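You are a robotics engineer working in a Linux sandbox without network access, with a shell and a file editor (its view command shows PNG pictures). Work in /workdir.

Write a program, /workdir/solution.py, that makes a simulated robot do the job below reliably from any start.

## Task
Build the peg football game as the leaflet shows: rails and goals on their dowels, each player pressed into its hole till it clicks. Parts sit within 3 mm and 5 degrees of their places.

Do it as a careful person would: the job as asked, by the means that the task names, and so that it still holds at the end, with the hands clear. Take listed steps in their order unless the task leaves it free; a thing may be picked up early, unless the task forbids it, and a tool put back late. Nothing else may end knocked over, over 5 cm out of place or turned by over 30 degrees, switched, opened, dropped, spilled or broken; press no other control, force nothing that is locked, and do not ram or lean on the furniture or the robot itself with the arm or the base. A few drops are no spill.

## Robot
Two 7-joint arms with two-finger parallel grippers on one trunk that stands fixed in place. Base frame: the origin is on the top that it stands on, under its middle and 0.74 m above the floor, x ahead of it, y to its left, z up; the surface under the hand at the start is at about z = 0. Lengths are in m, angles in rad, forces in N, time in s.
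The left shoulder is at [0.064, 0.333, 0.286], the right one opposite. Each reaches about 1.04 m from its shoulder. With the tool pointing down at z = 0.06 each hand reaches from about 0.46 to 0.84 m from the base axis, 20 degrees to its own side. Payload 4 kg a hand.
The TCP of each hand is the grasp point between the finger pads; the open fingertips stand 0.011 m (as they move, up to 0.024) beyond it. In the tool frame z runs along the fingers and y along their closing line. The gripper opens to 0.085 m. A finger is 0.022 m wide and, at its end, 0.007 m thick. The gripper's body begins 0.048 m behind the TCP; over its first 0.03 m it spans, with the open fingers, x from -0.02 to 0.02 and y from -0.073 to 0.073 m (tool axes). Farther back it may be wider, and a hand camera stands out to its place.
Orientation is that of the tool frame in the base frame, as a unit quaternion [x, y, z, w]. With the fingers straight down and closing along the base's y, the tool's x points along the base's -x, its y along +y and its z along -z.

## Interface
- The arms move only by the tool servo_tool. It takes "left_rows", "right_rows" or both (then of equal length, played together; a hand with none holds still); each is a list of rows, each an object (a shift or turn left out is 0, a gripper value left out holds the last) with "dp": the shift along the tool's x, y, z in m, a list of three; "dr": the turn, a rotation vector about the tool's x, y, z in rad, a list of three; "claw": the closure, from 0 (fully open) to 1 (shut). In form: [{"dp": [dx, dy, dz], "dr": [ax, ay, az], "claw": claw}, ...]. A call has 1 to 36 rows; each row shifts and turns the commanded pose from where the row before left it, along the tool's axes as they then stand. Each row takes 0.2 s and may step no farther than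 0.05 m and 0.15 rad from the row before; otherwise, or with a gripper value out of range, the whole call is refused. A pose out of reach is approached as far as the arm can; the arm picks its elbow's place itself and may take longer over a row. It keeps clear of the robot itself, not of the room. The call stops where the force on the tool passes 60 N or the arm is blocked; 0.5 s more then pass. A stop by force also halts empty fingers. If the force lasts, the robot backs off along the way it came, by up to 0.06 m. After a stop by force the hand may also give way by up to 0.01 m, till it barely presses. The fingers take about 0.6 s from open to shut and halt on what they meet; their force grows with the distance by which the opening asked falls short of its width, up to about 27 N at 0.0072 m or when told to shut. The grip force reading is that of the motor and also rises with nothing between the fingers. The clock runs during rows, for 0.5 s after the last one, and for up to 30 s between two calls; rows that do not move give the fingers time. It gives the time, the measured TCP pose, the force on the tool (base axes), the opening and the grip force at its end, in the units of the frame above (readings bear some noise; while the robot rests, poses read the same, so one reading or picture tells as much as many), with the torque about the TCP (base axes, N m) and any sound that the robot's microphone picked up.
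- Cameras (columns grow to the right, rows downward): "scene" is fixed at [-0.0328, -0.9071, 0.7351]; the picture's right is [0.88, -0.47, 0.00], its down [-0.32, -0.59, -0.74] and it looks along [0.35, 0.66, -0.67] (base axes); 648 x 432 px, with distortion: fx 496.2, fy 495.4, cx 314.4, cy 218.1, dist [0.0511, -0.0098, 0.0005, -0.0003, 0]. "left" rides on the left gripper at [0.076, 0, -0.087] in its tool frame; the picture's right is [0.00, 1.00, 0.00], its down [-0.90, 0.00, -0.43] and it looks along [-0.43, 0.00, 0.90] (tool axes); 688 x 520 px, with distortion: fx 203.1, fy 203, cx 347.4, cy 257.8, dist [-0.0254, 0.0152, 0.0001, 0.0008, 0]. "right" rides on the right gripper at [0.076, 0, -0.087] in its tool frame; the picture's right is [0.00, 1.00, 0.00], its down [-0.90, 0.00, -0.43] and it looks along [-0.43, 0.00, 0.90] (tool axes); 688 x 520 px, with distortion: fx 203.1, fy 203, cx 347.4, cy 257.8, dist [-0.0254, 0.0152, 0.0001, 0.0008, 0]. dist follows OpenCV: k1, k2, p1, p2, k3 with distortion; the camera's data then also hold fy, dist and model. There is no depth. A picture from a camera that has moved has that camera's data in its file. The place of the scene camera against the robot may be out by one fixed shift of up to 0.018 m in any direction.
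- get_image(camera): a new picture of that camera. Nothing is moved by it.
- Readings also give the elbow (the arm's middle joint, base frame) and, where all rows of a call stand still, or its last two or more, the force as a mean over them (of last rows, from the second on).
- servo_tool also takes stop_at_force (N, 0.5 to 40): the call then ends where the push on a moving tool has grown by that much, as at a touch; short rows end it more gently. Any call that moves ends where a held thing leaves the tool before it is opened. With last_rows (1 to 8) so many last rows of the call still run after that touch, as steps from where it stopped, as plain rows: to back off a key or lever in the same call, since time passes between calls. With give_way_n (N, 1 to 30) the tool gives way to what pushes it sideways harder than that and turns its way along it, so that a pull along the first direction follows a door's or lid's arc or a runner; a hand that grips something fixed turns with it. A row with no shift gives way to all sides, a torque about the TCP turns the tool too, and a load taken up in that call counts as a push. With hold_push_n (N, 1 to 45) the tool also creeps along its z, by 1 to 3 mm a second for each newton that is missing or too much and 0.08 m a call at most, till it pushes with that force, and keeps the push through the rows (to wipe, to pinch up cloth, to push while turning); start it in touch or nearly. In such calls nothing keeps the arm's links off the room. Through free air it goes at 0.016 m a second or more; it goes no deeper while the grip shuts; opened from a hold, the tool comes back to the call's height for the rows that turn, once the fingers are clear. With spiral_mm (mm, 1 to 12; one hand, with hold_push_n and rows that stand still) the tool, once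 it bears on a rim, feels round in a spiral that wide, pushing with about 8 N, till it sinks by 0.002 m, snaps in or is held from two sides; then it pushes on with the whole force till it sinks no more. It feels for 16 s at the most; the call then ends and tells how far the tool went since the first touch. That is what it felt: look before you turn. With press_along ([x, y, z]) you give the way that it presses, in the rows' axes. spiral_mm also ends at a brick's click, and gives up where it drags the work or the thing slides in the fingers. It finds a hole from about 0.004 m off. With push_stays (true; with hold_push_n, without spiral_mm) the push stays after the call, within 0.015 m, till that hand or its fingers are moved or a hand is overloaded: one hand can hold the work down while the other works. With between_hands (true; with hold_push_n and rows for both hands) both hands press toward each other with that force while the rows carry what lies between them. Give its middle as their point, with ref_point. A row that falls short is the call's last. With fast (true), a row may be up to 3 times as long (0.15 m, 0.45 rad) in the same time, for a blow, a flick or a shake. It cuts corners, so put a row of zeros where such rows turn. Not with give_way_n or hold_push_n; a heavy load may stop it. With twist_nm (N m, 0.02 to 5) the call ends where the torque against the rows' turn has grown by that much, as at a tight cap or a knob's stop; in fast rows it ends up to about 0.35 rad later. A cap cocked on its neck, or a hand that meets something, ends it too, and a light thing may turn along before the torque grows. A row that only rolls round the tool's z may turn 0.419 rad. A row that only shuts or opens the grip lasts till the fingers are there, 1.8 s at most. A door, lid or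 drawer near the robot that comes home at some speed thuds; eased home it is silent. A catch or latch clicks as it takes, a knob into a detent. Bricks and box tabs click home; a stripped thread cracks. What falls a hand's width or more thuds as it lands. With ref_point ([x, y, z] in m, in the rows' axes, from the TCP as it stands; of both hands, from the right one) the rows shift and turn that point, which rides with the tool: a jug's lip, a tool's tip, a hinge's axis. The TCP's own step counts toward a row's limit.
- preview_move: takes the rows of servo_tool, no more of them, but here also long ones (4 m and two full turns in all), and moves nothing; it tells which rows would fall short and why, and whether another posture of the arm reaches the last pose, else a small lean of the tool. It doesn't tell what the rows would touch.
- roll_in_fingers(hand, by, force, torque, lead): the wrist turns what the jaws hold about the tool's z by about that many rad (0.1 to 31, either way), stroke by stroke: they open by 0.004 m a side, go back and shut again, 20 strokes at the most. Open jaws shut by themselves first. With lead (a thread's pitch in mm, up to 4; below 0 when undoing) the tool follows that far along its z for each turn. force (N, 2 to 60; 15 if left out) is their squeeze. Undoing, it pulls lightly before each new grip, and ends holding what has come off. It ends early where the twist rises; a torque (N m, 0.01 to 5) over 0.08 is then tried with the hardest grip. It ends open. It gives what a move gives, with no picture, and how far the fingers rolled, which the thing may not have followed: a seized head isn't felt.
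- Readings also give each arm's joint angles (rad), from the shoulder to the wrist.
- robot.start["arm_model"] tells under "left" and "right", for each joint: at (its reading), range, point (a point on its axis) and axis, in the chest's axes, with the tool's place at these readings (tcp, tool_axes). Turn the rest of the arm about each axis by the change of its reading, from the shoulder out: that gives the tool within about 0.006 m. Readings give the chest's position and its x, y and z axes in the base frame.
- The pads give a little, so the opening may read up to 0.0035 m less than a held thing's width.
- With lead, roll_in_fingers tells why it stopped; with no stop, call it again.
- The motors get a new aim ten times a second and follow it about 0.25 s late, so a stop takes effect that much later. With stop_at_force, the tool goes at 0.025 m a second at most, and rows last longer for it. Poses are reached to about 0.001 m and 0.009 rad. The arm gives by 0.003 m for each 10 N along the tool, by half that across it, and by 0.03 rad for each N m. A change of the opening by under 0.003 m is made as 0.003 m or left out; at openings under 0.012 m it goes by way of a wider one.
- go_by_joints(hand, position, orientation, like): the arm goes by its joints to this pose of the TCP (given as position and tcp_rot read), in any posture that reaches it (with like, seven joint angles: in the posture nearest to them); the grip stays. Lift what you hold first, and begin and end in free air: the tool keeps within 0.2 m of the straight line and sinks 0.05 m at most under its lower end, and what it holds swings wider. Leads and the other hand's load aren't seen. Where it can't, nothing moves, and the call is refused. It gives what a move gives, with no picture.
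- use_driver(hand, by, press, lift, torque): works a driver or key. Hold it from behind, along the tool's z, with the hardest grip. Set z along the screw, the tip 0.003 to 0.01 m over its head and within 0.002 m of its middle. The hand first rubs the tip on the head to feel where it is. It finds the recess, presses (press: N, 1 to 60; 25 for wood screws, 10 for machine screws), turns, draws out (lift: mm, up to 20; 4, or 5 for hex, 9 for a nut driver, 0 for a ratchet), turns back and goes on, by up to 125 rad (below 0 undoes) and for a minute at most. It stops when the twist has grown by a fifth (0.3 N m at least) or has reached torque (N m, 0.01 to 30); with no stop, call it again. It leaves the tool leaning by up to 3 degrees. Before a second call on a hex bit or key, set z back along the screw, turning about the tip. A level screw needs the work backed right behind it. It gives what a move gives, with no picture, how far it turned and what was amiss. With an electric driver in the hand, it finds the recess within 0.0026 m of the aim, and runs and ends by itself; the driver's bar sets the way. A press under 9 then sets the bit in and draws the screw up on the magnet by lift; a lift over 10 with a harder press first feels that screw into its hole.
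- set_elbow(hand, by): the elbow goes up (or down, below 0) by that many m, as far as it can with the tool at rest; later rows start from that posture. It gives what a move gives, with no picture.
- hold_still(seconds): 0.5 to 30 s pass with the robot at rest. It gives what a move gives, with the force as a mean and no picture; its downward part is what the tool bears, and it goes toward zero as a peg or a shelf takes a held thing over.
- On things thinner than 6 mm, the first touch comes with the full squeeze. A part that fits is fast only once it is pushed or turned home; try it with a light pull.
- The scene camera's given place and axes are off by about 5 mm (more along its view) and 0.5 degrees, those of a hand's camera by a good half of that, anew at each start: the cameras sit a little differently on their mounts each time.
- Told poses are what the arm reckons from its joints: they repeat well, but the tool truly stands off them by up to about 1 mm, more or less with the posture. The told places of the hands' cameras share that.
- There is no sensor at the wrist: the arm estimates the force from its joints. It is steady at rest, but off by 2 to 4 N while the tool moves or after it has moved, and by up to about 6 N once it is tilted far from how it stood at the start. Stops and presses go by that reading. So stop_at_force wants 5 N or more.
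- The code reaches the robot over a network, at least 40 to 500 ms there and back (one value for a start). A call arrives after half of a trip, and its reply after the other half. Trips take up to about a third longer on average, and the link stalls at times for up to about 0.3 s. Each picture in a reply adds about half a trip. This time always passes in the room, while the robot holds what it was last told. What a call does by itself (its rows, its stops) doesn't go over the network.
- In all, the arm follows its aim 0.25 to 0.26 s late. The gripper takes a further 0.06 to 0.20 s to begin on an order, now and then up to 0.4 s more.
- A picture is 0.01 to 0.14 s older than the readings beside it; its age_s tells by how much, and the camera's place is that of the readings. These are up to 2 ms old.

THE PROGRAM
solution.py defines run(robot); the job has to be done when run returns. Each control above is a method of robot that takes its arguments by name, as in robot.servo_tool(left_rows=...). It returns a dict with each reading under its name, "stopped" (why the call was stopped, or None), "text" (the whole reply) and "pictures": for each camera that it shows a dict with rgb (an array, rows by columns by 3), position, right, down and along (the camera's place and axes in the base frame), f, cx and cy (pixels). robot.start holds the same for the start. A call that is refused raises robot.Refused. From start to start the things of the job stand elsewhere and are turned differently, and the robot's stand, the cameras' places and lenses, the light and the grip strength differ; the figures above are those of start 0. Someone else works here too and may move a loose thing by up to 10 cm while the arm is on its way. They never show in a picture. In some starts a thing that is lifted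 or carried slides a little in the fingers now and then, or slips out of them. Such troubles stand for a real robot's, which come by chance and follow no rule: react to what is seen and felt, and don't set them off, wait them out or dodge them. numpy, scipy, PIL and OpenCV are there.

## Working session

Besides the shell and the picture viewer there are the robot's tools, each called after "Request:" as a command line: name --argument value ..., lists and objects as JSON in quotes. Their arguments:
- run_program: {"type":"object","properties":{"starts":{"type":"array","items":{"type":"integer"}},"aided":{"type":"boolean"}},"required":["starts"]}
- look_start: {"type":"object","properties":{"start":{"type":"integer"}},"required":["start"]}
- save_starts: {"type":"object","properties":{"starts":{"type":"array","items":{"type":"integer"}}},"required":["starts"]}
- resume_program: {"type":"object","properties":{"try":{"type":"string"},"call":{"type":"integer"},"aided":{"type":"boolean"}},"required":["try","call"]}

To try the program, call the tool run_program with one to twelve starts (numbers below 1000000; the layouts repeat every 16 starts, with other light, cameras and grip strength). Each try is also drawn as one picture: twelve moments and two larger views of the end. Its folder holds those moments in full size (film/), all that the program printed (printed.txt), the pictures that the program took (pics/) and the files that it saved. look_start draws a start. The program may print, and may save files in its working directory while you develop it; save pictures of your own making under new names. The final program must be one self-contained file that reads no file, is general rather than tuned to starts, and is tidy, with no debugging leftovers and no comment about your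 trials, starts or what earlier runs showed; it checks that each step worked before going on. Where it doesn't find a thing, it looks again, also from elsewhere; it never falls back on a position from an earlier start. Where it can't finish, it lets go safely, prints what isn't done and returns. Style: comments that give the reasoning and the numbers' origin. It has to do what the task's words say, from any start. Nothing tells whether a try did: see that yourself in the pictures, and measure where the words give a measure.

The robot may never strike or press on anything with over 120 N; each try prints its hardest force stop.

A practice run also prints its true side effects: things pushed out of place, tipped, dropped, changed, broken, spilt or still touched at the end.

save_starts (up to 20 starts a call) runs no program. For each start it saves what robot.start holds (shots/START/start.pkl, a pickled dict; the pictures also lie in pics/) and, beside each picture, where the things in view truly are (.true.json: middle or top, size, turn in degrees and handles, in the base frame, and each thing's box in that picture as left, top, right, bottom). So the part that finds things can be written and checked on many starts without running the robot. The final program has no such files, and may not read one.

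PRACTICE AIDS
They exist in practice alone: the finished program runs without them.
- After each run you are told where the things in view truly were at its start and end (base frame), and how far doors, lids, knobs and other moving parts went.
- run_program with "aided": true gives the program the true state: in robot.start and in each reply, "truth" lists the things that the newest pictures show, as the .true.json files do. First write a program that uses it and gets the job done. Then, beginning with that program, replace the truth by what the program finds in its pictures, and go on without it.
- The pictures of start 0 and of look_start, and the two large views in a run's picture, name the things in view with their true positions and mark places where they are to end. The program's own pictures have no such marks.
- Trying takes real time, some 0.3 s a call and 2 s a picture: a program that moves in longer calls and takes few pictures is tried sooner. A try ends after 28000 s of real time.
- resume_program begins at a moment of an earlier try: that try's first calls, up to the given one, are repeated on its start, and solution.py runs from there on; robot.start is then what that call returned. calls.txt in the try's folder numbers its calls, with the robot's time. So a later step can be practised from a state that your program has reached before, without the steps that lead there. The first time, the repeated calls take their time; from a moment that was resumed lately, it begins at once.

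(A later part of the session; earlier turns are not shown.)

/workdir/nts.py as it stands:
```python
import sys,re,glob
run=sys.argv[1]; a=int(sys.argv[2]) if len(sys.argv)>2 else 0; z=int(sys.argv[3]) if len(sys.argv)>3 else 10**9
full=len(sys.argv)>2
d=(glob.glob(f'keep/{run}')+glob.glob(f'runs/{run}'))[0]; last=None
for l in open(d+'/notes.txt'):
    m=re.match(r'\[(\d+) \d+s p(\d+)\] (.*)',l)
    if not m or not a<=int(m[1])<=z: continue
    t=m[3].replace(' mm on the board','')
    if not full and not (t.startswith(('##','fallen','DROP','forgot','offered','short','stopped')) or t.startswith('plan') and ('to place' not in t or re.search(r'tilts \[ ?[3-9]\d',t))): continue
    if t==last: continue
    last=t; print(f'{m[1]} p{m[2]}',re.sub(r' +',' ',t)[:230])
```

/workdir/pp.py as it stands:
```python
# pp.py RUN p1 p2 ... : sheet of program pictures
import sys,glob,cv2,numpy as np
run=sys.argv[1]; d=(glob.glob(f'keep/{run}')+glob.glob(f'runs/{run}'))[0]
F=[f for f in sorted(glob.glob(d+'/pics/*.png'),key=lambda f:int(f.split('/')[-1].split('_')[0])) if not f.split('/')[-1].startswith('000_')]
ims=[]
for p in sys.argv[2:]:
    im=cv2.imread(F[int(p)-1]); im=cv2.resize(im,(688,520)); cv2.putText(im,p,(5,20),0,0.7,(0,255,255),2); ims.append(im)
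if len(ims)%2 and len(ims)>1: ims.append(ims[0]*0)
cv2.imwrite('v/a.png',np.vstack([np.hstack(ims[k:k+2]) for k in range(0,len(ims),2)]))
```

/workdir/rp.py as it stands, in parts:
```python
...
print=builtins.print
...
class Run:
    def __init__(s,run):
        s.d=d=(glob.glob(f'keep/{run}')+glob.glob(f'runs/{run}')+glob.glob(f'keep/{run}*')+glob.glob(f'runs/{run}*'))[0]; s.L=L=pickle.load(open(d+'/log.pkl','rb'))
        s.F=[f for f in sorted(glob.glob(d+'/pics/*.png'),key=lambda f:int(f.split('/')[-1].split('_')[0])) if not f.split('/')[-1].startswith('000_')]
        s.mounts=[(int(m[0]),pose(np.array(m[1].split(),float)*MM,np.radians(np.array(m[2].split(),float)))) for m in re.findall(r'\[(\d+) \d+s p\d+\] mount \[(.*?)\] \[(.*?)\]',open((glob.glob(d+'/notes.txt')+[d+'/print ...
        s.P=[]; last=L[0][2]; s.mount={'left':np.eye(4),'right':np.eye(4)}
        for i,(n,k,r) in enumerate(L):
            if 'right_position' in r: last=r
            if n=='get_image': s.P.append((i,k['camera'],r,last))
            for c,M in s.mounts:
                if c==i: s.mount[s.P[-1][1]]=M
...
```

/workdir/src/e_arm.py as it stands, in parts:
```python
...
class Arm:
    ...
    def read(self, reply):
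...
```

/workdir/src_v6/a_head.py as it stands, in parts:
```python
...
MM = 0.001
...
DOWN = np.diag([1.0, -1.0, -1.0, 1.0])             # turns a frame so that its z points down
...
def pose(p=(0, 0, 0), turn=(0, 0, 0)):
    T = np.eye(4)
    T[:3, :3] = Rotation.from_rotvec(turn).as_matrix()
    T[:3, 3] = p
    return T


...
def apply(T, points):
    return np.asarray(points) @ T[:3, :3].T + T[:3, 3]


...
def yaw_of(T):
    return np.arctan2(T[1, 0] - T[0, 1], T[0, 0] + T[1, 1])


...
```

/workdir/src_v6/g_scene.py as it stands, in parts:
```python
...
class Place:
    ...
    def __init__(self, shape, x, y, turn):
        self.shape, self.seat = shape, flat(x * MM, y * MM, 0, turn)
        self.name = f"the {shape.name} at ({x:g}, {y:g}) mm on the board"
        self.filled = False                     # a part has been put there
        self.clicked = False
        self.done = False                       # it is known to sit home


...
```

```bash
cd /workdir && cat src/c_shapes.py; cat t13.py x13.py
```

```text
# ------------------------------------------------------------------------------------------------
# Shapes: contour points and their directions, given the eye and "up" in the shape's own frame
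# ------------------------------------------------------------------------------------------------
def segment(a, b, spacing):
    """Points along a straight edge; they keep off its ends, where other edges meet it."""
    a, b = np.array(a, float), np.array(b, float)
    n = max(2, int(norm(b - a) / spacing))
    return a + (b - a) * ((np.arange(n) + 1.0) / (n + 1))[:, None], np.tile(unit(b - a), (n, 1))


def arc(middle, radius, angles, e1=(1, 0, 0), e2=(0, 1, 0)):
    c, s = np.cos(angles)[:, None], np.sin(angles)[:, None]
    return np.asarray(middle) + radius * (c * e1 + s * e2), c * e2 - s * e1


def joined(pieces):
    return np.vstack([p[0] for p in pieces]), np.vstack([p[1] for p in pieces])


class Pitch:
    """The board's white lines."""
    reaches = (7 * MM, 3 * MM, 2 * MM)
    measure = staticmethod(find_lines)

    def __init__(self):
        (X, Y), pieces = PITCH_HALF, []
        for s in (-1, 1):
            for (x0, y0), (x1, y1) in (((-X, s * Y), (0, s * Y)), ((X, s * Y), (0, s * Y)),
                                       ((s * X, -Y), (s * X, Y)), ((0, s * CIRCLE), (0, s * Y)),
                                       ((s * BOX_FRONT, -BOX_HALF), (s * BOX_FRONT, BOX_HALF)),
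                                       ((s * BOX_FRONT, BOX_HALF), (s * X, BOX_HALF)),
                                       ((s * BOX_FRONT, -BOX_HALF), (s * X, -BOX_HALF))):
                pieces.append(segment((x0, y0, 0), (x1, y1, 0), 5 * MM))
        pieces.append(segment((0, -CIRCLE, 0), (0, CIRCLE, 0), 5 * MM))
        pieces.append(arc((0, 0, 0), CIRCLE, np.radians(np.r_[-75:76:10, 105:256:10])))
        self.points, self.along = joined(pieces)

    def contour(self, eye, up):
        return self.points, self.along


def rolled(degrees, z, yaw=0.0):
    """Poses of a part that is rolled about x, through the point z mm above its base."""
    return [pose(turn=(roll, 0, 0)) @ flat(0, 0, -z * MM, yaw) for roll in np.radians(degrees)]


class Player:
    """A turned figure. Its frame lies in the face that sits on the board; the peg is below.

    Every part has `joints` (the points that meet the board first), `tops` (where to press it),
    `turns` (that leave it the same), `boxes` (that it fills), `balls` (x, y, z, radius; they stand for it
    as an obstacle) and a `lever` (about half its length). Sightings less than `apart` are of one part.

    A fallen part is found by its `marks`: strips that it shows from above, each with its size in
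    mm, its colour and the ways the part may lie under it. A strip's ends may differ in height by
    `slope`. `patches` are points that show its colours, and `sure` is a share of the contour that
    fits on shadows, prints and other things stay under.
    """
    sort, apart, lever, slope, sure = "player", 20 * MM, 20 * MM, 0, 0.68
    reaches = (3.5, 2.5, 1.5)
    measure = staticmethod(find_edges)
    radius, shorts, shoulder, head, head_radius = np.array([7.5, 8, 20.7, 27.3, 5.6]) * MM
    height = head + head_radius

    def __init__(self, colour):
        self.name, self.colour = colour + " player", colour
        self.joints = np.array([[0, 0, -ENGAGE]])
        self.tops = np.array([[0, 0, self.height]])
        self.turns = np.radians(np.arange(0, 360, 15))
        self.boxes = np.array([((-r, -r, low), (r, r, high)) for r, low, high in ((4, -10, 0), (7.5, 0, 21), (5, 21, 33))]) * MM
        self.balls = np.array([[0, 0, -6, 4], [0, 0, 7, 7.5], [0, 0, 16, 7.5], [0, 0, 25.4, 7.5]]) * MM
        self.marks = [((15, 8), "white", rolled([-90, 90, -60, 60], 4)), ((14, 14), colour, rolled([0], 20))]

    def patches(self, T):
        if tilt_of(T) < 0.6:
            return [(self.colour, np.outer([15, 18, 21], MM * UP))]
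        return [(self.colour, np.outer([12, 15, 18], MM * UP)), ("white", np.outer([3, 5], MM * UP))]

    def right_way_up(self, T):
        """Of the poses that look alike, the one for which the grips are made: its x points down."""
        return T @ flat(0, 0, 0, np.arctan2(-T[2, 1], -T[2, 0]))

    def contour(self, eye, up):
        if np.hypot(eye[0], eye[1]) < 0.2 * eye[2]:
            return arc((0, 0, self.shoulder), self.radius, np.radians(np.arange(0, 360, 10)))
        facing = np.arctan2(eye[1], eye[0])
        front = facing + np.radians(np.arange(-60, 61, 12))
        pieces = [arc((0, 0, z), self.radius, front) for z in (0, self.shorts, self.shoulder)]
        for x, y, _ in arc((0, 0, 0), self.radius, facing + np.array([-1.5, 1.5]))[0]:
            pieces.append(segment((x, y, 0), (x, y, self.shoulder), 2.2 * MM))
        sight = unit(eye - self.head * UP)
        side = unit(np.cross(sight, UP + 1e-6))
        pieces.append(arc(self.head * UP, self.head_radius, np.radians(np.arange(0, 181, 12)),
                          side, np.cross(side, sight)))
        return joined(pieces)


class Blocks:
    """A part made of boxes, with two upright holes for dowels. Its frame lies in its underside."""
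    reaches = (4, 2.5, 1.5)
    measure = staticmethod(find_edges)
    hole_radius = 3.35 * MM

    def __init__(self, boxes, holes, spacing):
        self.boxes = np.array(boxes, float) * MM
        self.holes = np.array(holes, float) * MM
        self.joints = self.holes * (1, 1, 0)
        self.size = self.boxes[0, 1] - self.boxes[0, 0]
        self.height, self.lever = self.size[2], norm(self.joints[0])
        self.balls = np.array([(*middle, 4 * MM) for box in self.boxes for middle in itertools.product(
            *[np.linspace(lo + 4 * MM, hi - 4 * MM, int((hi - lo) / 0.012) + 1) for lo, hi in box.T])])
        pieces, faces = [], []
        for middles, side in ((self.holes, UP), (self.joints, -UP)):
            pieces += [arc(middle, self.hole_radius, np.radians(np.arange(0, 360, 30))) for middle in middles]
            faces += [side, side]
        for box in self.boxes:
            for face in itertools.product((-1, 0, 1), repeat=3):
                if face.count(0) == 1:
                    ends = np.where(face, np.where(np.array(face) > 0, box[1], box[0]), box)
                    pieces.append(segment(*ends, min(spacing, norm(ends[1] - ends[0]) / 5)))
                    faces.append(face)
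        self.points, self.along = joined(pieces)
        self.faces = np.repeat(faces, [len(points) for points, _ in pieces], 0)

    def contour(self, eye, up):
        # The edges of a face that lies on the ground drown in the contact shadow.
        seen = (self.faces * up).min(1) > -0.9
        seen &= ~behind_boxes(eye, self.points, self.boxes + np.array([[0.3], [-0.3]]) * MM)
        return self.points[seen], self.along[seen]


class Goal(Blocks):
    name, sort, colour, turns = "goal", "goal", "white", [0]
    apart, slope, sure = 20 * MM, 8 * MM, 0.72

    def __init__(self):
        super().__init__([((-11, -32, 0), (11, 32, 40)), ((-8, 31, 0), (8, 46, 8)), ((-8, -46, 0), (8, -31, 8))],
                         [(0, -39, 8), (0, 39, 8)], 3 * MM)
        self.tops = self.height * UP[None]
        self.marks = [((60, width), "white", rolled(range(0, 360, 20), 20, np.pi / 2)) for width in (24, 42)]

    def patches(self, T):
        return [("white", np.array(list(itertools.product((-7, 7), (-29, 29), (6, 34)))) * MM)]

    def right_way_up(self, T):
        return T


class Rail(Blocks):
    sort, colour, turns = "rail", "wood", [0, np.pi]
    apart, slope, sure = 13 * MM, 60 * MM, 0.8

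    def __init__(self, name, end, hole):
        super().__init__([((-end, -7, 0), (end, 7, 20))], [(-hole, 0, 20), (hole, 0, 20)], 6 * MM)
        self.name, self.tops = name, self.holes
        self.marks = [((2 * end - 20, width), "brown", rolled(range(0, 180, 20), 10)) for width in (14, 20)]

    def patches(self, T):
        return [("brown", np.array([(x * self.size[0], 0, 10 * MM) for x in np.linspace(-0.47, 0.47, 12)]))]

    def right_way_up(self, T):
        """Its holes go right through, so top and underside look alike."""
        return T @ pose(self.height * UP, (np.pi, 0, 0)) if T[2, 2] < 0 else T


def balls_of(shape, T):
    return np.column_stack([apply(T, shape.balls[:, :3]), shape.balls[:, 3]])


def rim_balls(floor, half):
    """A tray's rim, 4 mm thick, as a row of balls along its top."""
    ends = [np.append((half - 2 * MM) * signs, TRAY_RIM - TRAY_FLOOR - 2.5 * MM) for signs in ((1, 1), (1, -1), (-1, -1), (-1, 1))]
    points = apply(floor, joined([segment(ends[i - 1], ends[i], 6 * MM) for i in range(4)])[0])
    return np.column_stack([points, np.full(len(points), 2.5 * MM)])


def spaces(a, b):
    """How far each of one set of balls is from the nearest of another."""
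    return (norm(a[:, None, :3] - b[:, :3]) - a[:, None, 3] - b[:, 3]).min(1, initial=1.0)


PITCH = Pitch()
SHAPES = {shape.name: shape for shape in (Player("red"), Player("blue"), Goal(),
                                          Rail("end rail", 110, 75), Rail("side rail", 150.5, 110))}


exec(open('cases.py').read().split("if __name__")[0])
import time,os
cv2.setNumThreads(1)
C=load_cases(); kind=sys.argv[1]; only=list(map(int,sys.argv[2:]))
os.makedirs('cache',exist_ok=True)
class Rb:
    def preview_move(s,**k): return {'text':'ok'}
N=[]
note=lambda *a:N.append(a)
for k,c in enumerate(C):
    if kind in c['name'] and (not only or k in only):
        shape=SHAPES[c['name']]; sc=c['scene']; R=c['R']
        for m in re.findall(r'found (\w+(?: \w+)?) \[(.*?)\] (-?\d+)',open(R.d+'/notes.txt').read()):
            s=SHAPES[m[0]]
            if sum(h is s for h,_ in sc.homes)<sum(p.shape is s for p in sc.places): sc.homes.append((s,flat(*np.array(m[1].split(),float)*MM,np.radians(int(m[2])))))
        TT,gone,sc.trays=pickle.load(open(f'cache/{k}.pkl','rb')); sc.loose=[p for i,p in enumerate(sc.loose) if i not in gone]
        if not TT: print(k,'not found'); continue
        part=Part(shape,TT[0]); part.stray=True; sc.loose=[p for p in sc.loose if p.shape is not shape or True]+[part]
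        Rb.start=R.L[0][2]; b=Builder.__new__(Builder); b.robot=Rb(); b.arms=[Arm(b.robot,'right'),Arm(b.robot,'left')]; b.arm=b.arms[0]; b.scene=sc
        place=[p for p in sc.places if p.shape is shape and not p.filled][-1 if shape.sort=='player' else 0]
        s=f"{k} {c['name']} {(part.middle/MM).round()} tilt {np.degrees(tilt_of(part.T)):.0f} gone {len(gone)}:"; t0=time.time()
        for _ in range(4):
            o=next(b.plans(place),None)
            if o is None or o[3] is not part: s+=' NO PLAN'+('' if o is None else ' (other '+('place' if o[5].place else 'blocker')+')'); break
            cost,arm,grip,_,T,way=o; b.arm=arm
            if grip.width==0:
                m=way.T[:3,3]-part.T[:3,3]; s+=f" [{cost:.1f} {arm.name[0]} SHOVE {(m[:2]/MM).round()} tilt {np.degrees(tilt_of(T@grip.tool@DOWN)):.0f}]"; part.T=shifted(part.T,m-15*MM*unit(m)); continue
            s+=f" [{cost:.1f} {arm.name[0]} {grip.kind[0]} w{grip.width/MM:.0f}/{grip.opening/MM:.0f} tilt {np.degrees(tilt_of(T@grip.tool@DOWN)):.0f}>{np.degrees(tilt_of(way.T@grip.tool@DOWN)):.0f} "+('place' if way.place else f'hand {way.taker[1].kind[0]} '+('place' if way.taker[3].place else 'stop') if way.taker else 'up' if upright(way.T) else 'lying')+']'
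            if way.place or way.taker: break
            part.T=way.T
        print(s,f'{time.time()-t0:.0f}s',flush=True)
exec(open('cases.py').read().split("if __name__")[0])
C=load_cases(); ims=[]
for k in map(int,sys.argv[1:]):
    c=C[k]; sc=c['scene']; shape=SHAPES[c['name']]; V=[c['R'].view(p) for p in c['ps']]
    TT,gone,sc.trays=pickle.load(open(f'cache/{k}.pkl','rb')); T=TT[0]; m=apply(T,shape.height/2*UP)
    v=min(V,key=lambda v:norm((v.eye-m)[:2])); H=0.115 if shape.sort=='player' else 0.16; cell=H/230
    pts,uv,seen=v.plan(m,H,cell,m[2]); im=np.uint8(np.clip(255*(v.sample(v.rgb,uv)/255)**0.7,0,255))[...,::-1].copy()
    P=lambda p:tuple(np.int32((p[:2]-pts[0,0,:2])/cell).tolist())
    room=sc.room()
    for b in room.balls: cv2.circle(im,P(b),int(b[3]/cell),(255,255,255),1)
    for b in balls_of(shape,T): cv2.circle(im,P(b),int(b[3]/cell),(0,255,255),1)
    for B,half in room.blocks: cv2.polylines(im,[np.int32([P(apply(B,(x*half[0],y*half[1],0))) for x,y in ((1,1),(1,-1),(-1,-1),(-1,1))])],True,(255,0,255),1)
    im=im[::-1].copy(); cv2.putText(im,f"{k} {(m/MM).round()}",(4,16),0,0.5,(0,255,255),1); ims.append(im)
sheet(ims)
```

```bash
cd /workdir && for d in runs/*/; do f=$d/notes.txt; [ -f $f ] || f=$d/printed.txt; grep -H -E -A3 "(rail|goal)( next to it)? (is not where it was$|moved)" $f 2>/dev/null | grep -E "##|fallen|found" | cut -c1-170 | sed 's/  */ /g; s/runs\///; s/notes.txt//; s/printed.txt//; s/mm on the board//'; done | head -120
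```

```text
011_start28//-[473 564s p96] found goal [ 402.82 -525.26 4.72] 175 0.93
015_start48//:[337 484s p75] ## the goal at (-137.5, 0) : the goal is not where it was
015_start48//-[343 493s p77] found goal [ 382.47 -551.62 4.74] 179 0
015_start51//:[459 595s p100] ## the side rail at (0, -103) : the side rail is not where it was
015_start51//-[465 601s p102] found side rail [319.22 96.43 5.1 ] 4 0
016_start0//:[390 450s p85] ## drop: the end rail is not where it was
016_start3//:[335 388s p76] ## fill: the goal is not where it was
017_start0//:[679 1015s p152] ## the end rail at (158, 0) : the end rail moved
017_start0//-[688 1023s p155] fallen? end rail 0.61 353 [331.46 142.01 15.96] -1 101
017_start0//-[697 1064s p158] fallen? end rail 0.58 230 [346.76 161.5 32.03] -1 8
017_start0//-[706 1110s p161] fallen? end rail 0.64 352 [332.08 141.08 17.42] 0 93
017_start0//:[720 1195s p165] ## the end rail at (158, 0) : the end rail is not where it was
017_start0//-[729 1204s p168] fallen? end rail 0.66 351 [331.51 122.16 11.2 ] -179 79
017_start0//-[738 1243s p171] fallen? end rail 0.82 352 [327.8 189.36 18.17] 0 95
017_start0//:[749 1287s p174] ## the end rail at (158, 0) : the end rail moved
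017_start0//-[758 1297s p177] fallen? end rail 0.73 357 [319.55 118.52 4.12] 180 103
017_start0//-[767 1336s p180] fallen? end rail 0.83 360 [328.3 141.03 16.38] 0 88
017_start1//:[619 841s p128] ## the goal at (137.5, 0) : the goal moved
017_start1//-[628 851s p131] fallen? goal 0.81 463 [ 398.96 -466.69 17.36] -101 93
017_start2//:[725 911s p159] ## the goal at (137.5, 0) : the goal is not where it was
017_start2//-[734 920s p162] fallen? goal 0.92 430 [ 399.95 -548.39 4.8 ] -129 0
017_start3//:[985 1234s p201] ## the end rail at (-158, 0) : the end rail next to it is not where it was
017_start3//-[994 1242s p204] fallen? end rail 0.57 354 [314.35 135.95 16.16] 0 108
017_start3//-[1003 1281s p207] fallen? end rail 0.72 349 [310.19 134.19 13.34] 4 103
017_start3//-[1012 1324s p210] fallen? end rail 0.93 322 [146.44 -58.22 41.33] 174 178
017_start3//:[1494 1984s p276] ## the side rail at (0, -103) : the side rail is not where it was
017_start3//-[1503 1995s p279] fallen? side rail 0.98 434 [305.47 181.79 4.75] 3 2
017_start3//-[1503 1995s p279] fallen? side rail 0.98 434 [305.49 181.19 24.74] 2 178
017_start9//:[728 1127s p163] ## the goal at (137.5, 0) : the goal is not where it was
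017_start9//-[737 1140s p166] fallen? goal 0.91 433 [ 442.68 -520.94 4.34] 178 0
018_start52//:[376 445s p77] ## the goal at (137.5, 0) : the goal is not where it was
018_start52//-[382 453s p79] found goal [ 362.49 -479.35 4.36] -10 0
018_start54//:[466 641s p98] ## the side rail at (0, -103) : the side rail is not where it was
018_start54//-[472 649s p100] found side rail [295.8 105.56 4.13] 4 0
018_start55//:[458 536s p89] ## the end rail at (-158, 0) : the end rail is not where it was
018_start55//-[464 542s p91] found end rail [360.82 31.51 4.73] 0 0
018_start57//:[492 663s p96] ## the side rail at (0, -103) : the side rail is not where it was
018_start57//-[498 670s p98] found side rail [336.01 93.98 4.85] -180 0
018_start60//:[484 647s p102] ## the side rail at (0, -103) : the side rail is not where it was
018_start60//-[490 654s p104] found side rail [324.47 104.38 4.87] 179 0
019_start65//:[598 972s p126] ## the end rail at (158, 0) : the side rail next to it is not where it was
019_start65//-[607 985s p129] fallen? side rail 0.99 434 [379.83 195.52 4.36] 12 1
019_start65//-[607 985s p129] fallen? side rail 0.95 435 [374.36 228.73 4.65] 6 7
019_start65//:[709 1236s p152] ## the side rail at (0, -103) : the side rail is not where it was
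019_start65//-[718 1247s p155] fallen? side rail 0.89 434 [ 289.1 -114.23 28.51] 143 90
019_start65//:[896 1656s p188] ## the side rail at (0, -103) : the side rail moved
019_start65//-[905 1669s p191] fallen? side rail 0.92 434 [ 188.83 -186.95 0.11] 85 2
019_start66//:[468 651s p103] ## the goal at (137.5, 0) : the goal is not where it was
019_start66//-[477 663s p106] fallen? goal 0.88 445 [ 355.94 -506.07 5.36] 177 1
019_start69//:[415 505s p92] ## the goal at (-137.5, 0) : the goal next to it is not where it was
019_start69//-[424 516s p95] fallen? goal 0.89 407 [ 418.7 -473.67 4.72] -179 0
019_start71//:[499 717s p112] ## the goal at (137.5, 0) : the goal is not where it was
019_start71//-[508 730s p115] fallen? goal 0.85 428 [ 429.78 -492.22 4.35] 178 0
019_start74//:[499 588s p101] ## the end rail at (-158, 0) : the end rail is not where it was
019_start74//-[509 608s p104] fallen? end rail 1.0 349 [322.58 346.98 4.98] 177 2
019_start75//:[533 713s p117] ## the end rail at (158, 0) : the end rail is not where it was
019_start75//-[542 724s p120] fallen? end rail 1.0 341 [322.39 417.29 4.91] 179 2
```

```bash
cd /workdir && python3 nts.py 019_start64 470 510 | cut -c1-230; python3 pp.py 019_start75 119 120; cp v/a.png v/b.png
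```

```text
470 p92 both [ 0.04 0.08 -0.12] 0.88 0.98 129 [ 437.52 -509.86 4.44] [-0.25 0. 0. ]
471 p92 gripped 64.10000000000001 [-0.1 -0.5 0. ] [ 3.4 -0.59 32. ]
476 p92 ## the goal at (137.5, 0): PRACTICE DROP
476 p92 DROPPED goal [305.4 -70.3 124.3]
486 p95 fallen? goal 0.73 611 [296.04 -4.3 39.44] -90 141
486 p95 tray orange [ 323. -493.] [204. 295.] 89.5
486 p95 tray teal [331. 109.] [217. 323.] 89.5
487 p95 plan the goal at (137.5, 0) right 0.6 [330.02 33.32 4.96] grip ((30, 0, 13), 14, True) 0.028 tilts [8. 8.] headings [ -0. -30.] to ('stop', array([ 235.07, -484.75, 15. ]), 0)
490 p96 confirm [ 0.14 0.42 -0. ] 1.0 114
492 p97 confirm [-0.19 0.21 -0. ] 1.0 90
492 p97 neighbour goal 0.33 3
494 p98 both [ 0. -0.11 0.01] 1.0 1.0 71 [330.06 33.74 5.07] [-0.05 0.01 -0. ]
495 p98 gripped 14.0 [-0.1 0.4 0.8] [-28.16 -0.05 31.91]
498 p99 in hand [-0.05 -0.03 -1.05] [-0. -0.1 -0.06] 0.98 49 14.0 
500 p100 in hand [-0.04 -0. -0.95] [-0. -0.07 -0.06] 0.96 49 14.0 
502 p100 set down [-1.83 -0.31 0.72] [-0.8 1.4 1.2]
505 p100 ## the goal at (137.5, 0): no grip reaches both the part and its place
506 p100 plan the end rail at (-158, 0) right 1.12 [ 235.07 -484.75 15. ] grip ((62, 0, 13), 14, True) 0.028 tilts [0. 0.] headings [-30. 8.] to place
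509 p101 confirm [-1.92 -0.18 0. ] 1.0 69
```

```bash
cd /workdir && python3 pp.py 019_start64 93 94 95 96; python3 nts.py 019_start74 492 660 | cut -c1-220
```

```text
492 p99 pressed [ 0.45 -0.12 -1.65] [-0.6 -2. 13. ] False
494 p99 plan the end rail at (-158, 0) right 2.71 [293.49 321.77 4.41] grip ((70, 0, 13), 14, True) 0.028 tilts [10. 10.] headings [176. 87.] to place
497 p100 confirm [-0.79 -1.7 0. ] 1.0 67
499 p101 confirm [-7.39 9.41 -0. ] 0.17 59
499 p101 ## the end rail at (-158, 0): the end rail is not where it was
509 p104 fallen? end rail 1.0 349 [322.58 346.98 4.98] 177 2
509 p104 tray orange [ 442. -109.] [50. 62.] 90.0
509 p104 tray teal [299. 399.] [218. 324.] 85.7
511 p104 plan the end rail at (-158, 0) right 21.07 [322.58 346.98 4.98] grip 0 0.0 tilts [30. 30.] headings [87. 87.] to ('stop', array([352.54, 345.46, 4.98]), 2)
514 p105 confirm [-0.91 -2.08 -0. ] 0.98 116
518 p105 shoved [31.34 -1.46 0.24] [29.96 -1.52 0. ] [-1.5 1.9 -1.3]
519 p105 ## the end rail at (-158, 0): the end rail had to be pushed to where it can be gripped
529 p108 fallen? end rail 0.93 348 [344.88 347.23 4.54] 176 4
529 p108 tray orange [655. 753.] [39. 70.] 10.8
529 p108 tray teal [299. 399.] [216. 323.] 85.8
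530 p108 plan the end rail at (-158, 0) left 21.45 [344.88 347.23 4.6 ] grip ((-95, 0, 13), 14, True) 0.028 tilts [11. 10.] headings [176. -90.] to ('stop', array([ 282.37, -235.28, 15. ]), 0)
533 p109 confirm [ 0.68 0.26 -0. ] 0.99 82
535 p110 confirm [ 0.36 -0.83 0. ] 0.86 78
535 p110 refit [346.2 346.87 2.88] 3.5
537 p111 both [-0.14 -0.21 -0.52] 0.93 0.8 70 [346.06 346.66 2.35] [-0.01 -0.14 0. ]
539 p111 gripped 14.1 [-1.1 -0.5 0.6] [91.37 0.52 44.81]
542 p112 in hand [-0. -0.58 0.72] [-0. -0.45 -0.07] 0.98 62 14.1 
544 p113 in hand [-0.03 0.67 3.27] [-0. -0.96 0.12] 0.91 57 14.1 
546 p113 set down [ 5.56 -0.28 -0.97] [-1.6 0.1 2.3]
551 p113 plan the end rail at (-158, 0) right 1.87 [ 282.37 -235.28 15. ] grip ((62, 0, 13), 14, True) 0.028 tilts [0. 0.] headings [90. 87.] to place
554 p114 confirm [ 5.27 -1.15 0. ] 0.97 118
556 p115 confirm [-0.49 -1.19 0. ] 0.97 69
556 p115 refit [ 287.34 -236.66 16.08] 0.7
558 p116 both [-0.06 -0.02 0.18] 0.86 0.95 59 [ 287.34 -236.8 16.69] [-0.31 -0.34 -0. ]
560 p116 gripped 14.1 [ 1.2 -1.5 -1.6] [-62.56 -0.27 27.69]
563 p117 in hand [-0.02 0.11 -0.88] [-0. -0.6 0.04] 1.0 43 14.1 
567 p117 ## the end rail at (-158, 0): PRACTICE DROP
567 p117 DROPPED end rail [101.7 107.4 124.9]
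578 p120 fallen? end rail 0.81 341 [102.45 -66.89 33.66] 119 100
578 p120 tray orange [ 308. -206.] [268. 210.] 0.0
578 p120 tray teal [304. 364.] [360. 197.] 14.5
579 p120 plan the end rail at (-158, 0) left 6.13 [121.36 -61.26 30.33] grip ((30, 0, 10), 20, False) 0.034 tilts [16. 45.] headings [-74. 0.] to ('hand', array([360., 0., 170.]), 45)
583 p121 confirm [ 0.09 -0.66 0. ] 0.67 75
585 p122 confirm [ 0.42 -1.88 0. ] 0.91 70
585 p122 refit [121.78 -63.62 29.98] 15.6
588 p123 both [-0.21 0.57 0.17] 0.73 0.88 56 [121.56 -63.05 30.15] [-0.16 0.18 0. ]
589 p123 gripped 20.0 [-0.2 -1.6 2.7] [-30.07 -9.09 17.36]
597 p125 offered [1.67 2.44 0.19] [ 0.04 -0.05 -0.09] 0.92 80
600 p125 gripped 14.3 [-0.5 -1.7 1. ] [-61.97 0.68 28.04]
607 p126 in hand [-0. -0.03 -0.1 ] [-0. 0.12 -0. ] 0.14 59 37.6 BAD
608 p126 ## the end rail at (-158, 0): the right hand was stopped: stopped in row 6 (right hand): the force on the tool changed by as much as was asked; the commanded pose now lies on the row's line, as far along as the 
610 p126 stopped stopped in row 7 (right hand): the held thing left the tool; the commanded pose is now the measured one None 
610 p126 ## the end rail at (-158, 0): the right hand was stopped: stopped in row 7 (right hand): the held thing left the tool; the commanded pose is now the measured one
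610 p126 DROPPED end rail [228.2 -61.3 126.5]
620 p129 fallen? end rail 0.94 360 [ 131.44 -252.94 0.57] 88 0
620 p129 tray orange [ 322. -211.] [210. 298.] 90.0
620 p129 tray teal [374. 323.] [120. 161.] 85.6
622 p129 plan the end rail at (-158, 0) left 6.4 [ 131.44 -252.94 0.57] grip ((0, 0, 13), 14, True) 0.028 tilts [20. 20.] headings [-92. -90.] to ('stop', array([ 282.37, -235.28, 15. ]), 0)
625 p130 confirm [ 2.3 2.23 -0. ] 0.95 104
627 p131 confirm [ 0.97 -0.07 -0. ] 0.87 79
627 p131 refit [ 134.68 -250.03 2.71] 0.2
630 p132 both [-0.78 -0.51 -1.8 ] 0.91 0.89 72 [ 133.89 -250.46 1.24] [-0.21 0.19 -0. ]
632 p132 gripped 14.1 [-1.6 -0.1 1.8] [-4.11 -0.56 29.64]
635 p133 in hand [-0.01 -0.15 -1.01] [0. 0.38 0.01] 0.93 55 14.1 
637 p134 in hand [-0.02 0.42 -0.55] [-0. 0.04 0.21] 0.94 53 14.1 
639 p134 set down [-1.78 -1.2 0.54] [-1.1 0.8 3.2]
644 p134 plan the end rail at (-158, 0) right 2.91 [ 282.37 -235.28 15. ] grip ((70, 0, 13), 14, True) 0.028 tilts [0. 0.] headings [90. 87.] to place
647 p135 confirm [-4.68 -2.12 0. ] 0.96 114
649 p136 confirm [ 0.13 -0.89 0. ] 0.99 67
649 p136 refit [ 277.6 -237.4 15.96] 0.5
652 p137 both [ 0.01 0.04 -0.03] 0.98 1.0 55 [ 277.73 -237.45 16.03] [ 0.09 -0.25 -0. ]
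654 p137 gripped 14.1 [-0.2 0.3 -1.2] [-69.92 -0.04 26.47]
657 p138 in hand [-0.01 0.18 -0.52] [-0. 0.18 0.11] 0.9 41 14.1 
659 p139 in hand [-0. -0.15 -0.22] [-0. -0.04 -0.14] 0.89 35 14.1 
```

View /workdir/v/a.png

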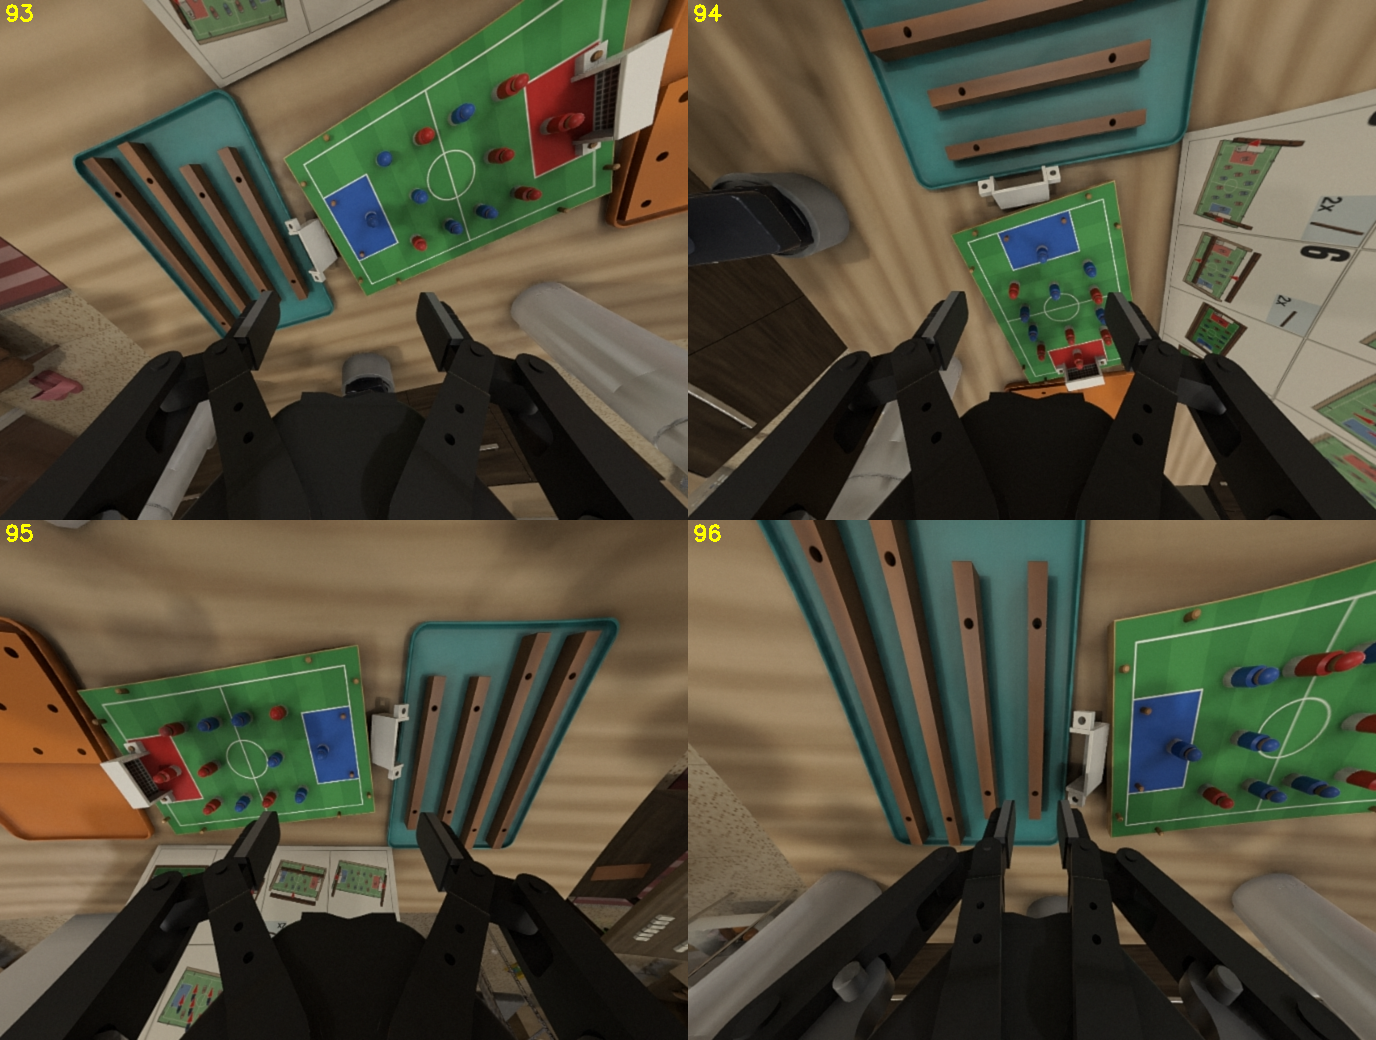

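```bash
cd /workdir && cat lg.py; cat > x15.py <<'E'
exec(open('rp.py').read())
# trace of held rail ends along each carry; usage: x15.py RUN from to heldx half
R=Run(sys.argv[1]); a,z=int(sys.argv[2]),int(sys.argv[3])
last=R.L[0][2]
for i,(n,k,r) in enumerate(R.L):
    if a<=i<=z and n=='servo_tool':
        h='left' if 'left_rows' in k else 'right'
        T=pose(last[h+'_position'],Rotation.from_quat(last[h+'_tcp_rot']).as_rotvec())
        print(i,h,len(k[h+'_rows']),r['stopped'],r.get('heard'),r[h+'_finger_gap'],r[h+'_contact_force'])
        for row in k[h+'_rows']:
            T=T@pose(row.get('dp',(0,0,0)),row.get('dr',(0,0,0)))
            if len(sys.argv)>4 and i==int(sys.argv[4]): print('   ',(T[:3,3]/MM).round(),round(np.degrees(yaw_of(T@DOWN))),(apply(T,[(-0.172,0,0.02),(0.048,0,0.02)])/MM).round().tolist())
    if 'right_position' in r: last=r
E
python3 x15.py 019_start74 600 610 606
```

```text
import pickle,sys,glob,numpy as np
np.set_printoptions(suppress=True,precision=3,linewidth=220)
d=(glob.glob(f'runs/{sys.argv[1]}')+glob.glob(f'runs/{sys.argv[1]}*'))[0]; L=pickle.load(open(d+'/log.pkl','rb'))
for i in range(int(sys.argv[2]),min(int(sys.argv[3])+1,len(L))):
    n,k,r=L[i]
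    h='left' if ('left_rows' in k or k.get('camera')=='left' or k.get('hand')=='left') else 'right'
    if n=='servo_tool': print(i,h[0],len(k[h+'_rows']),{a:b for a,b in k.items() if 'rows' not in a},r['time_s'],np.array(r[h+'_position']),'F',r[h+'_contact_force'],'gap',r[h+'_finger_gap'],np.array(r[h+'_joint angles']),r.get('heard') or '',(r['stopped'] or '')[:80], r['text'][:int(sys.argv[4])] if len(sys.argv)>4 else '')
    else: print(i,n,r['text'][:150].replace('\n',' ') if n!='get_image' else '')
600 right 1 None None 0.0143 [-0.5, -1.7, 1.0]
601 left 1 None None 0.02 [-2.9, 0.1, 1.7]
602 left 1 None None 0.04 [-0.8, 1.8, 0.5]
603 left 5 None None 0.04 [-1.6, 0.9, 0.7]
604 left 12 None None 0.04 [-0.3, -0.9, 1.6]
605 right 6 None None 0.0141 [0.9, -0.6, -0.6]
606 right 35 None None 0.0376 [-2.3, 13.7, 1.0]
    [292. -18. 184.] -173 [[462.0, 4.0, 163.0], [244.0, -24.0, 164.0]]
    [286. -15. 183.] -165 [[452.0, 30.0, 162.0], [239.0, -27.0, 163.0]]
    [280. -11. 181.] -157 [[439.0, 55.0, 160.0], [236.0, -29.0, 161.0]]
    [274.  -7. 179.] -150 [[423.0, 79.0, 158.0], [233.0, -31.0, 159.0]]
    [269.  -4. 177.] -142 [[404.0, 102.0, 156.0], [231.0, -33.0, 158.0]]
    [263.   0. 176.] -134 [[383.0, 123.0, 155.0], [229.0, -34.0, 156.0]]
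    [257.   4. 174.] -127 [[360.0, 141.0, 153.0], [228.0, -35.0, 154.0]]
    [251.   7. 172.] -119 [[335.0, 158.0, 151.0], [228.0, -34.0, 152.0]]
    [245.  11. 170.] -112 [[309.0, 171.0, 149.0], [228.0, -34.0, 151.0]]
    [240.  15. 169.] -104 [[281.0, 182.0, 148.0], [228.0, -32.0, 149.0]]
    [234.  19. 167.] -96 [[253.0, 189.0, 146.0], [229.0, -29.0, 147.0]]
    [228.  22. 165.] -89 [[224.0, 194.0, 144.0], [229.0, -26.0, 145.0]]
    [222.  26. 163.] -81 [[195.0, 196.0, 143.0], [230.0, -22.0, 144.0]]
    [217.  30. 162.] -73 [[167.0, 194.0, 141.0], [230.0, -17.0, 142.0]]
    [211.  33. 160.] -66 [[140.0, 190.0, 140.0], [231.0, -11.0, 140.0]]
    [205.  37. 158.] -58 [[114.0, 183.0, 138.0], [230.0, -4.0, 138.0]]
    [199.  41. 156.] -50 [[90.0, 173.0, 136.0], [230.0, 3.0, 137.0]]
    [194.  44. 155.] -43 [[67.0, 161.0, 135.0], [229.0, 12.0, 135.0]]
    [188.  48. 153.] -35 [[47.0, 147.0, 133.0], [227.0, 20.0, 133.0]]
    [182.  52. 151.] -28 [[30.0, 131.0, 132.0], [225.0, 29.0, 131.0]]
    [176.  55. 150.] -20 [[15.0, 114.0, 130.0], [221.0, 39.0, 129.0]]
    [171.  59. 148.] -12 [[2.0, 95.0, 128.0], [217.0, 49.0, 128.0]]
    [165.  63. 146.] -5 [[-7.0, 76.0, 127.0], [213.0, 59.0, 126.0]]
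    [159.  66. 144.] 3 [[-13.0, 57.0, 125.0], [207.0, 69.0, 124.0]]
    [153.  70. 143.] 11 [[-16.0, 38.0, 123.0], [200.0, 79.0, 122.0]]
    [148.  74. 141.] 18 [[-16.0, 20.0, 122.0], [193.0, 89.0, 121.0]]
    [142.  77. 139.] 26 [[-13.0, 2.0, 120.0], [185.0, 98.0, 119.0]]
    [136.  81. 137.] 34 [[-7.0, -14.0, 118.0], [176.0, 107.0, 117.0]]
    [130.  85. 136.] 41 [[1.0, -29.0, 117.0], [166.0, 116.0, 115.0]]
    [125.  88. 134.] 49 [[11.0, -41.0, 115.0], [156.0, 124.0, 114.0]]
    [119.  92. 132.] 57 [[24.0, -52.0, 113.0], [145.0, 132.0, 112.0]]
    [113.  96. 130.] 64 [[38.0, -59.0, 111.0], [134.0, 139.0, 110.0]]
    [107.  99. 129.] 72 [[53.0, -64.0, 110.0], [122.0, 145.0, 108.0]]
    [101. 103. 127.] 79 [[70.0, -66.0, 108.0], [110.0, 150.0, 107.0]]
    [ 96. 107. 125.] 87 [[87.0, -65.0, 106.0], [98.0, 155.0, 105.0]]
608 right 12 stopped in row 6 (right hand): the force on the tool changed by as much as was asked; the commanded pose now lies on the row's line, as far along as the tool got None 0.0361 [-4.4, 5.7, 0.1]
609 right 4 None None 0.0348 [-4.3, 8.2, -4.7]
610 right 10 stopped in row 7 (right hand): the held thing left the tool; the commanded pose is now the measured one None 0.0 [-0.5, -0.9, -0.3]
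```

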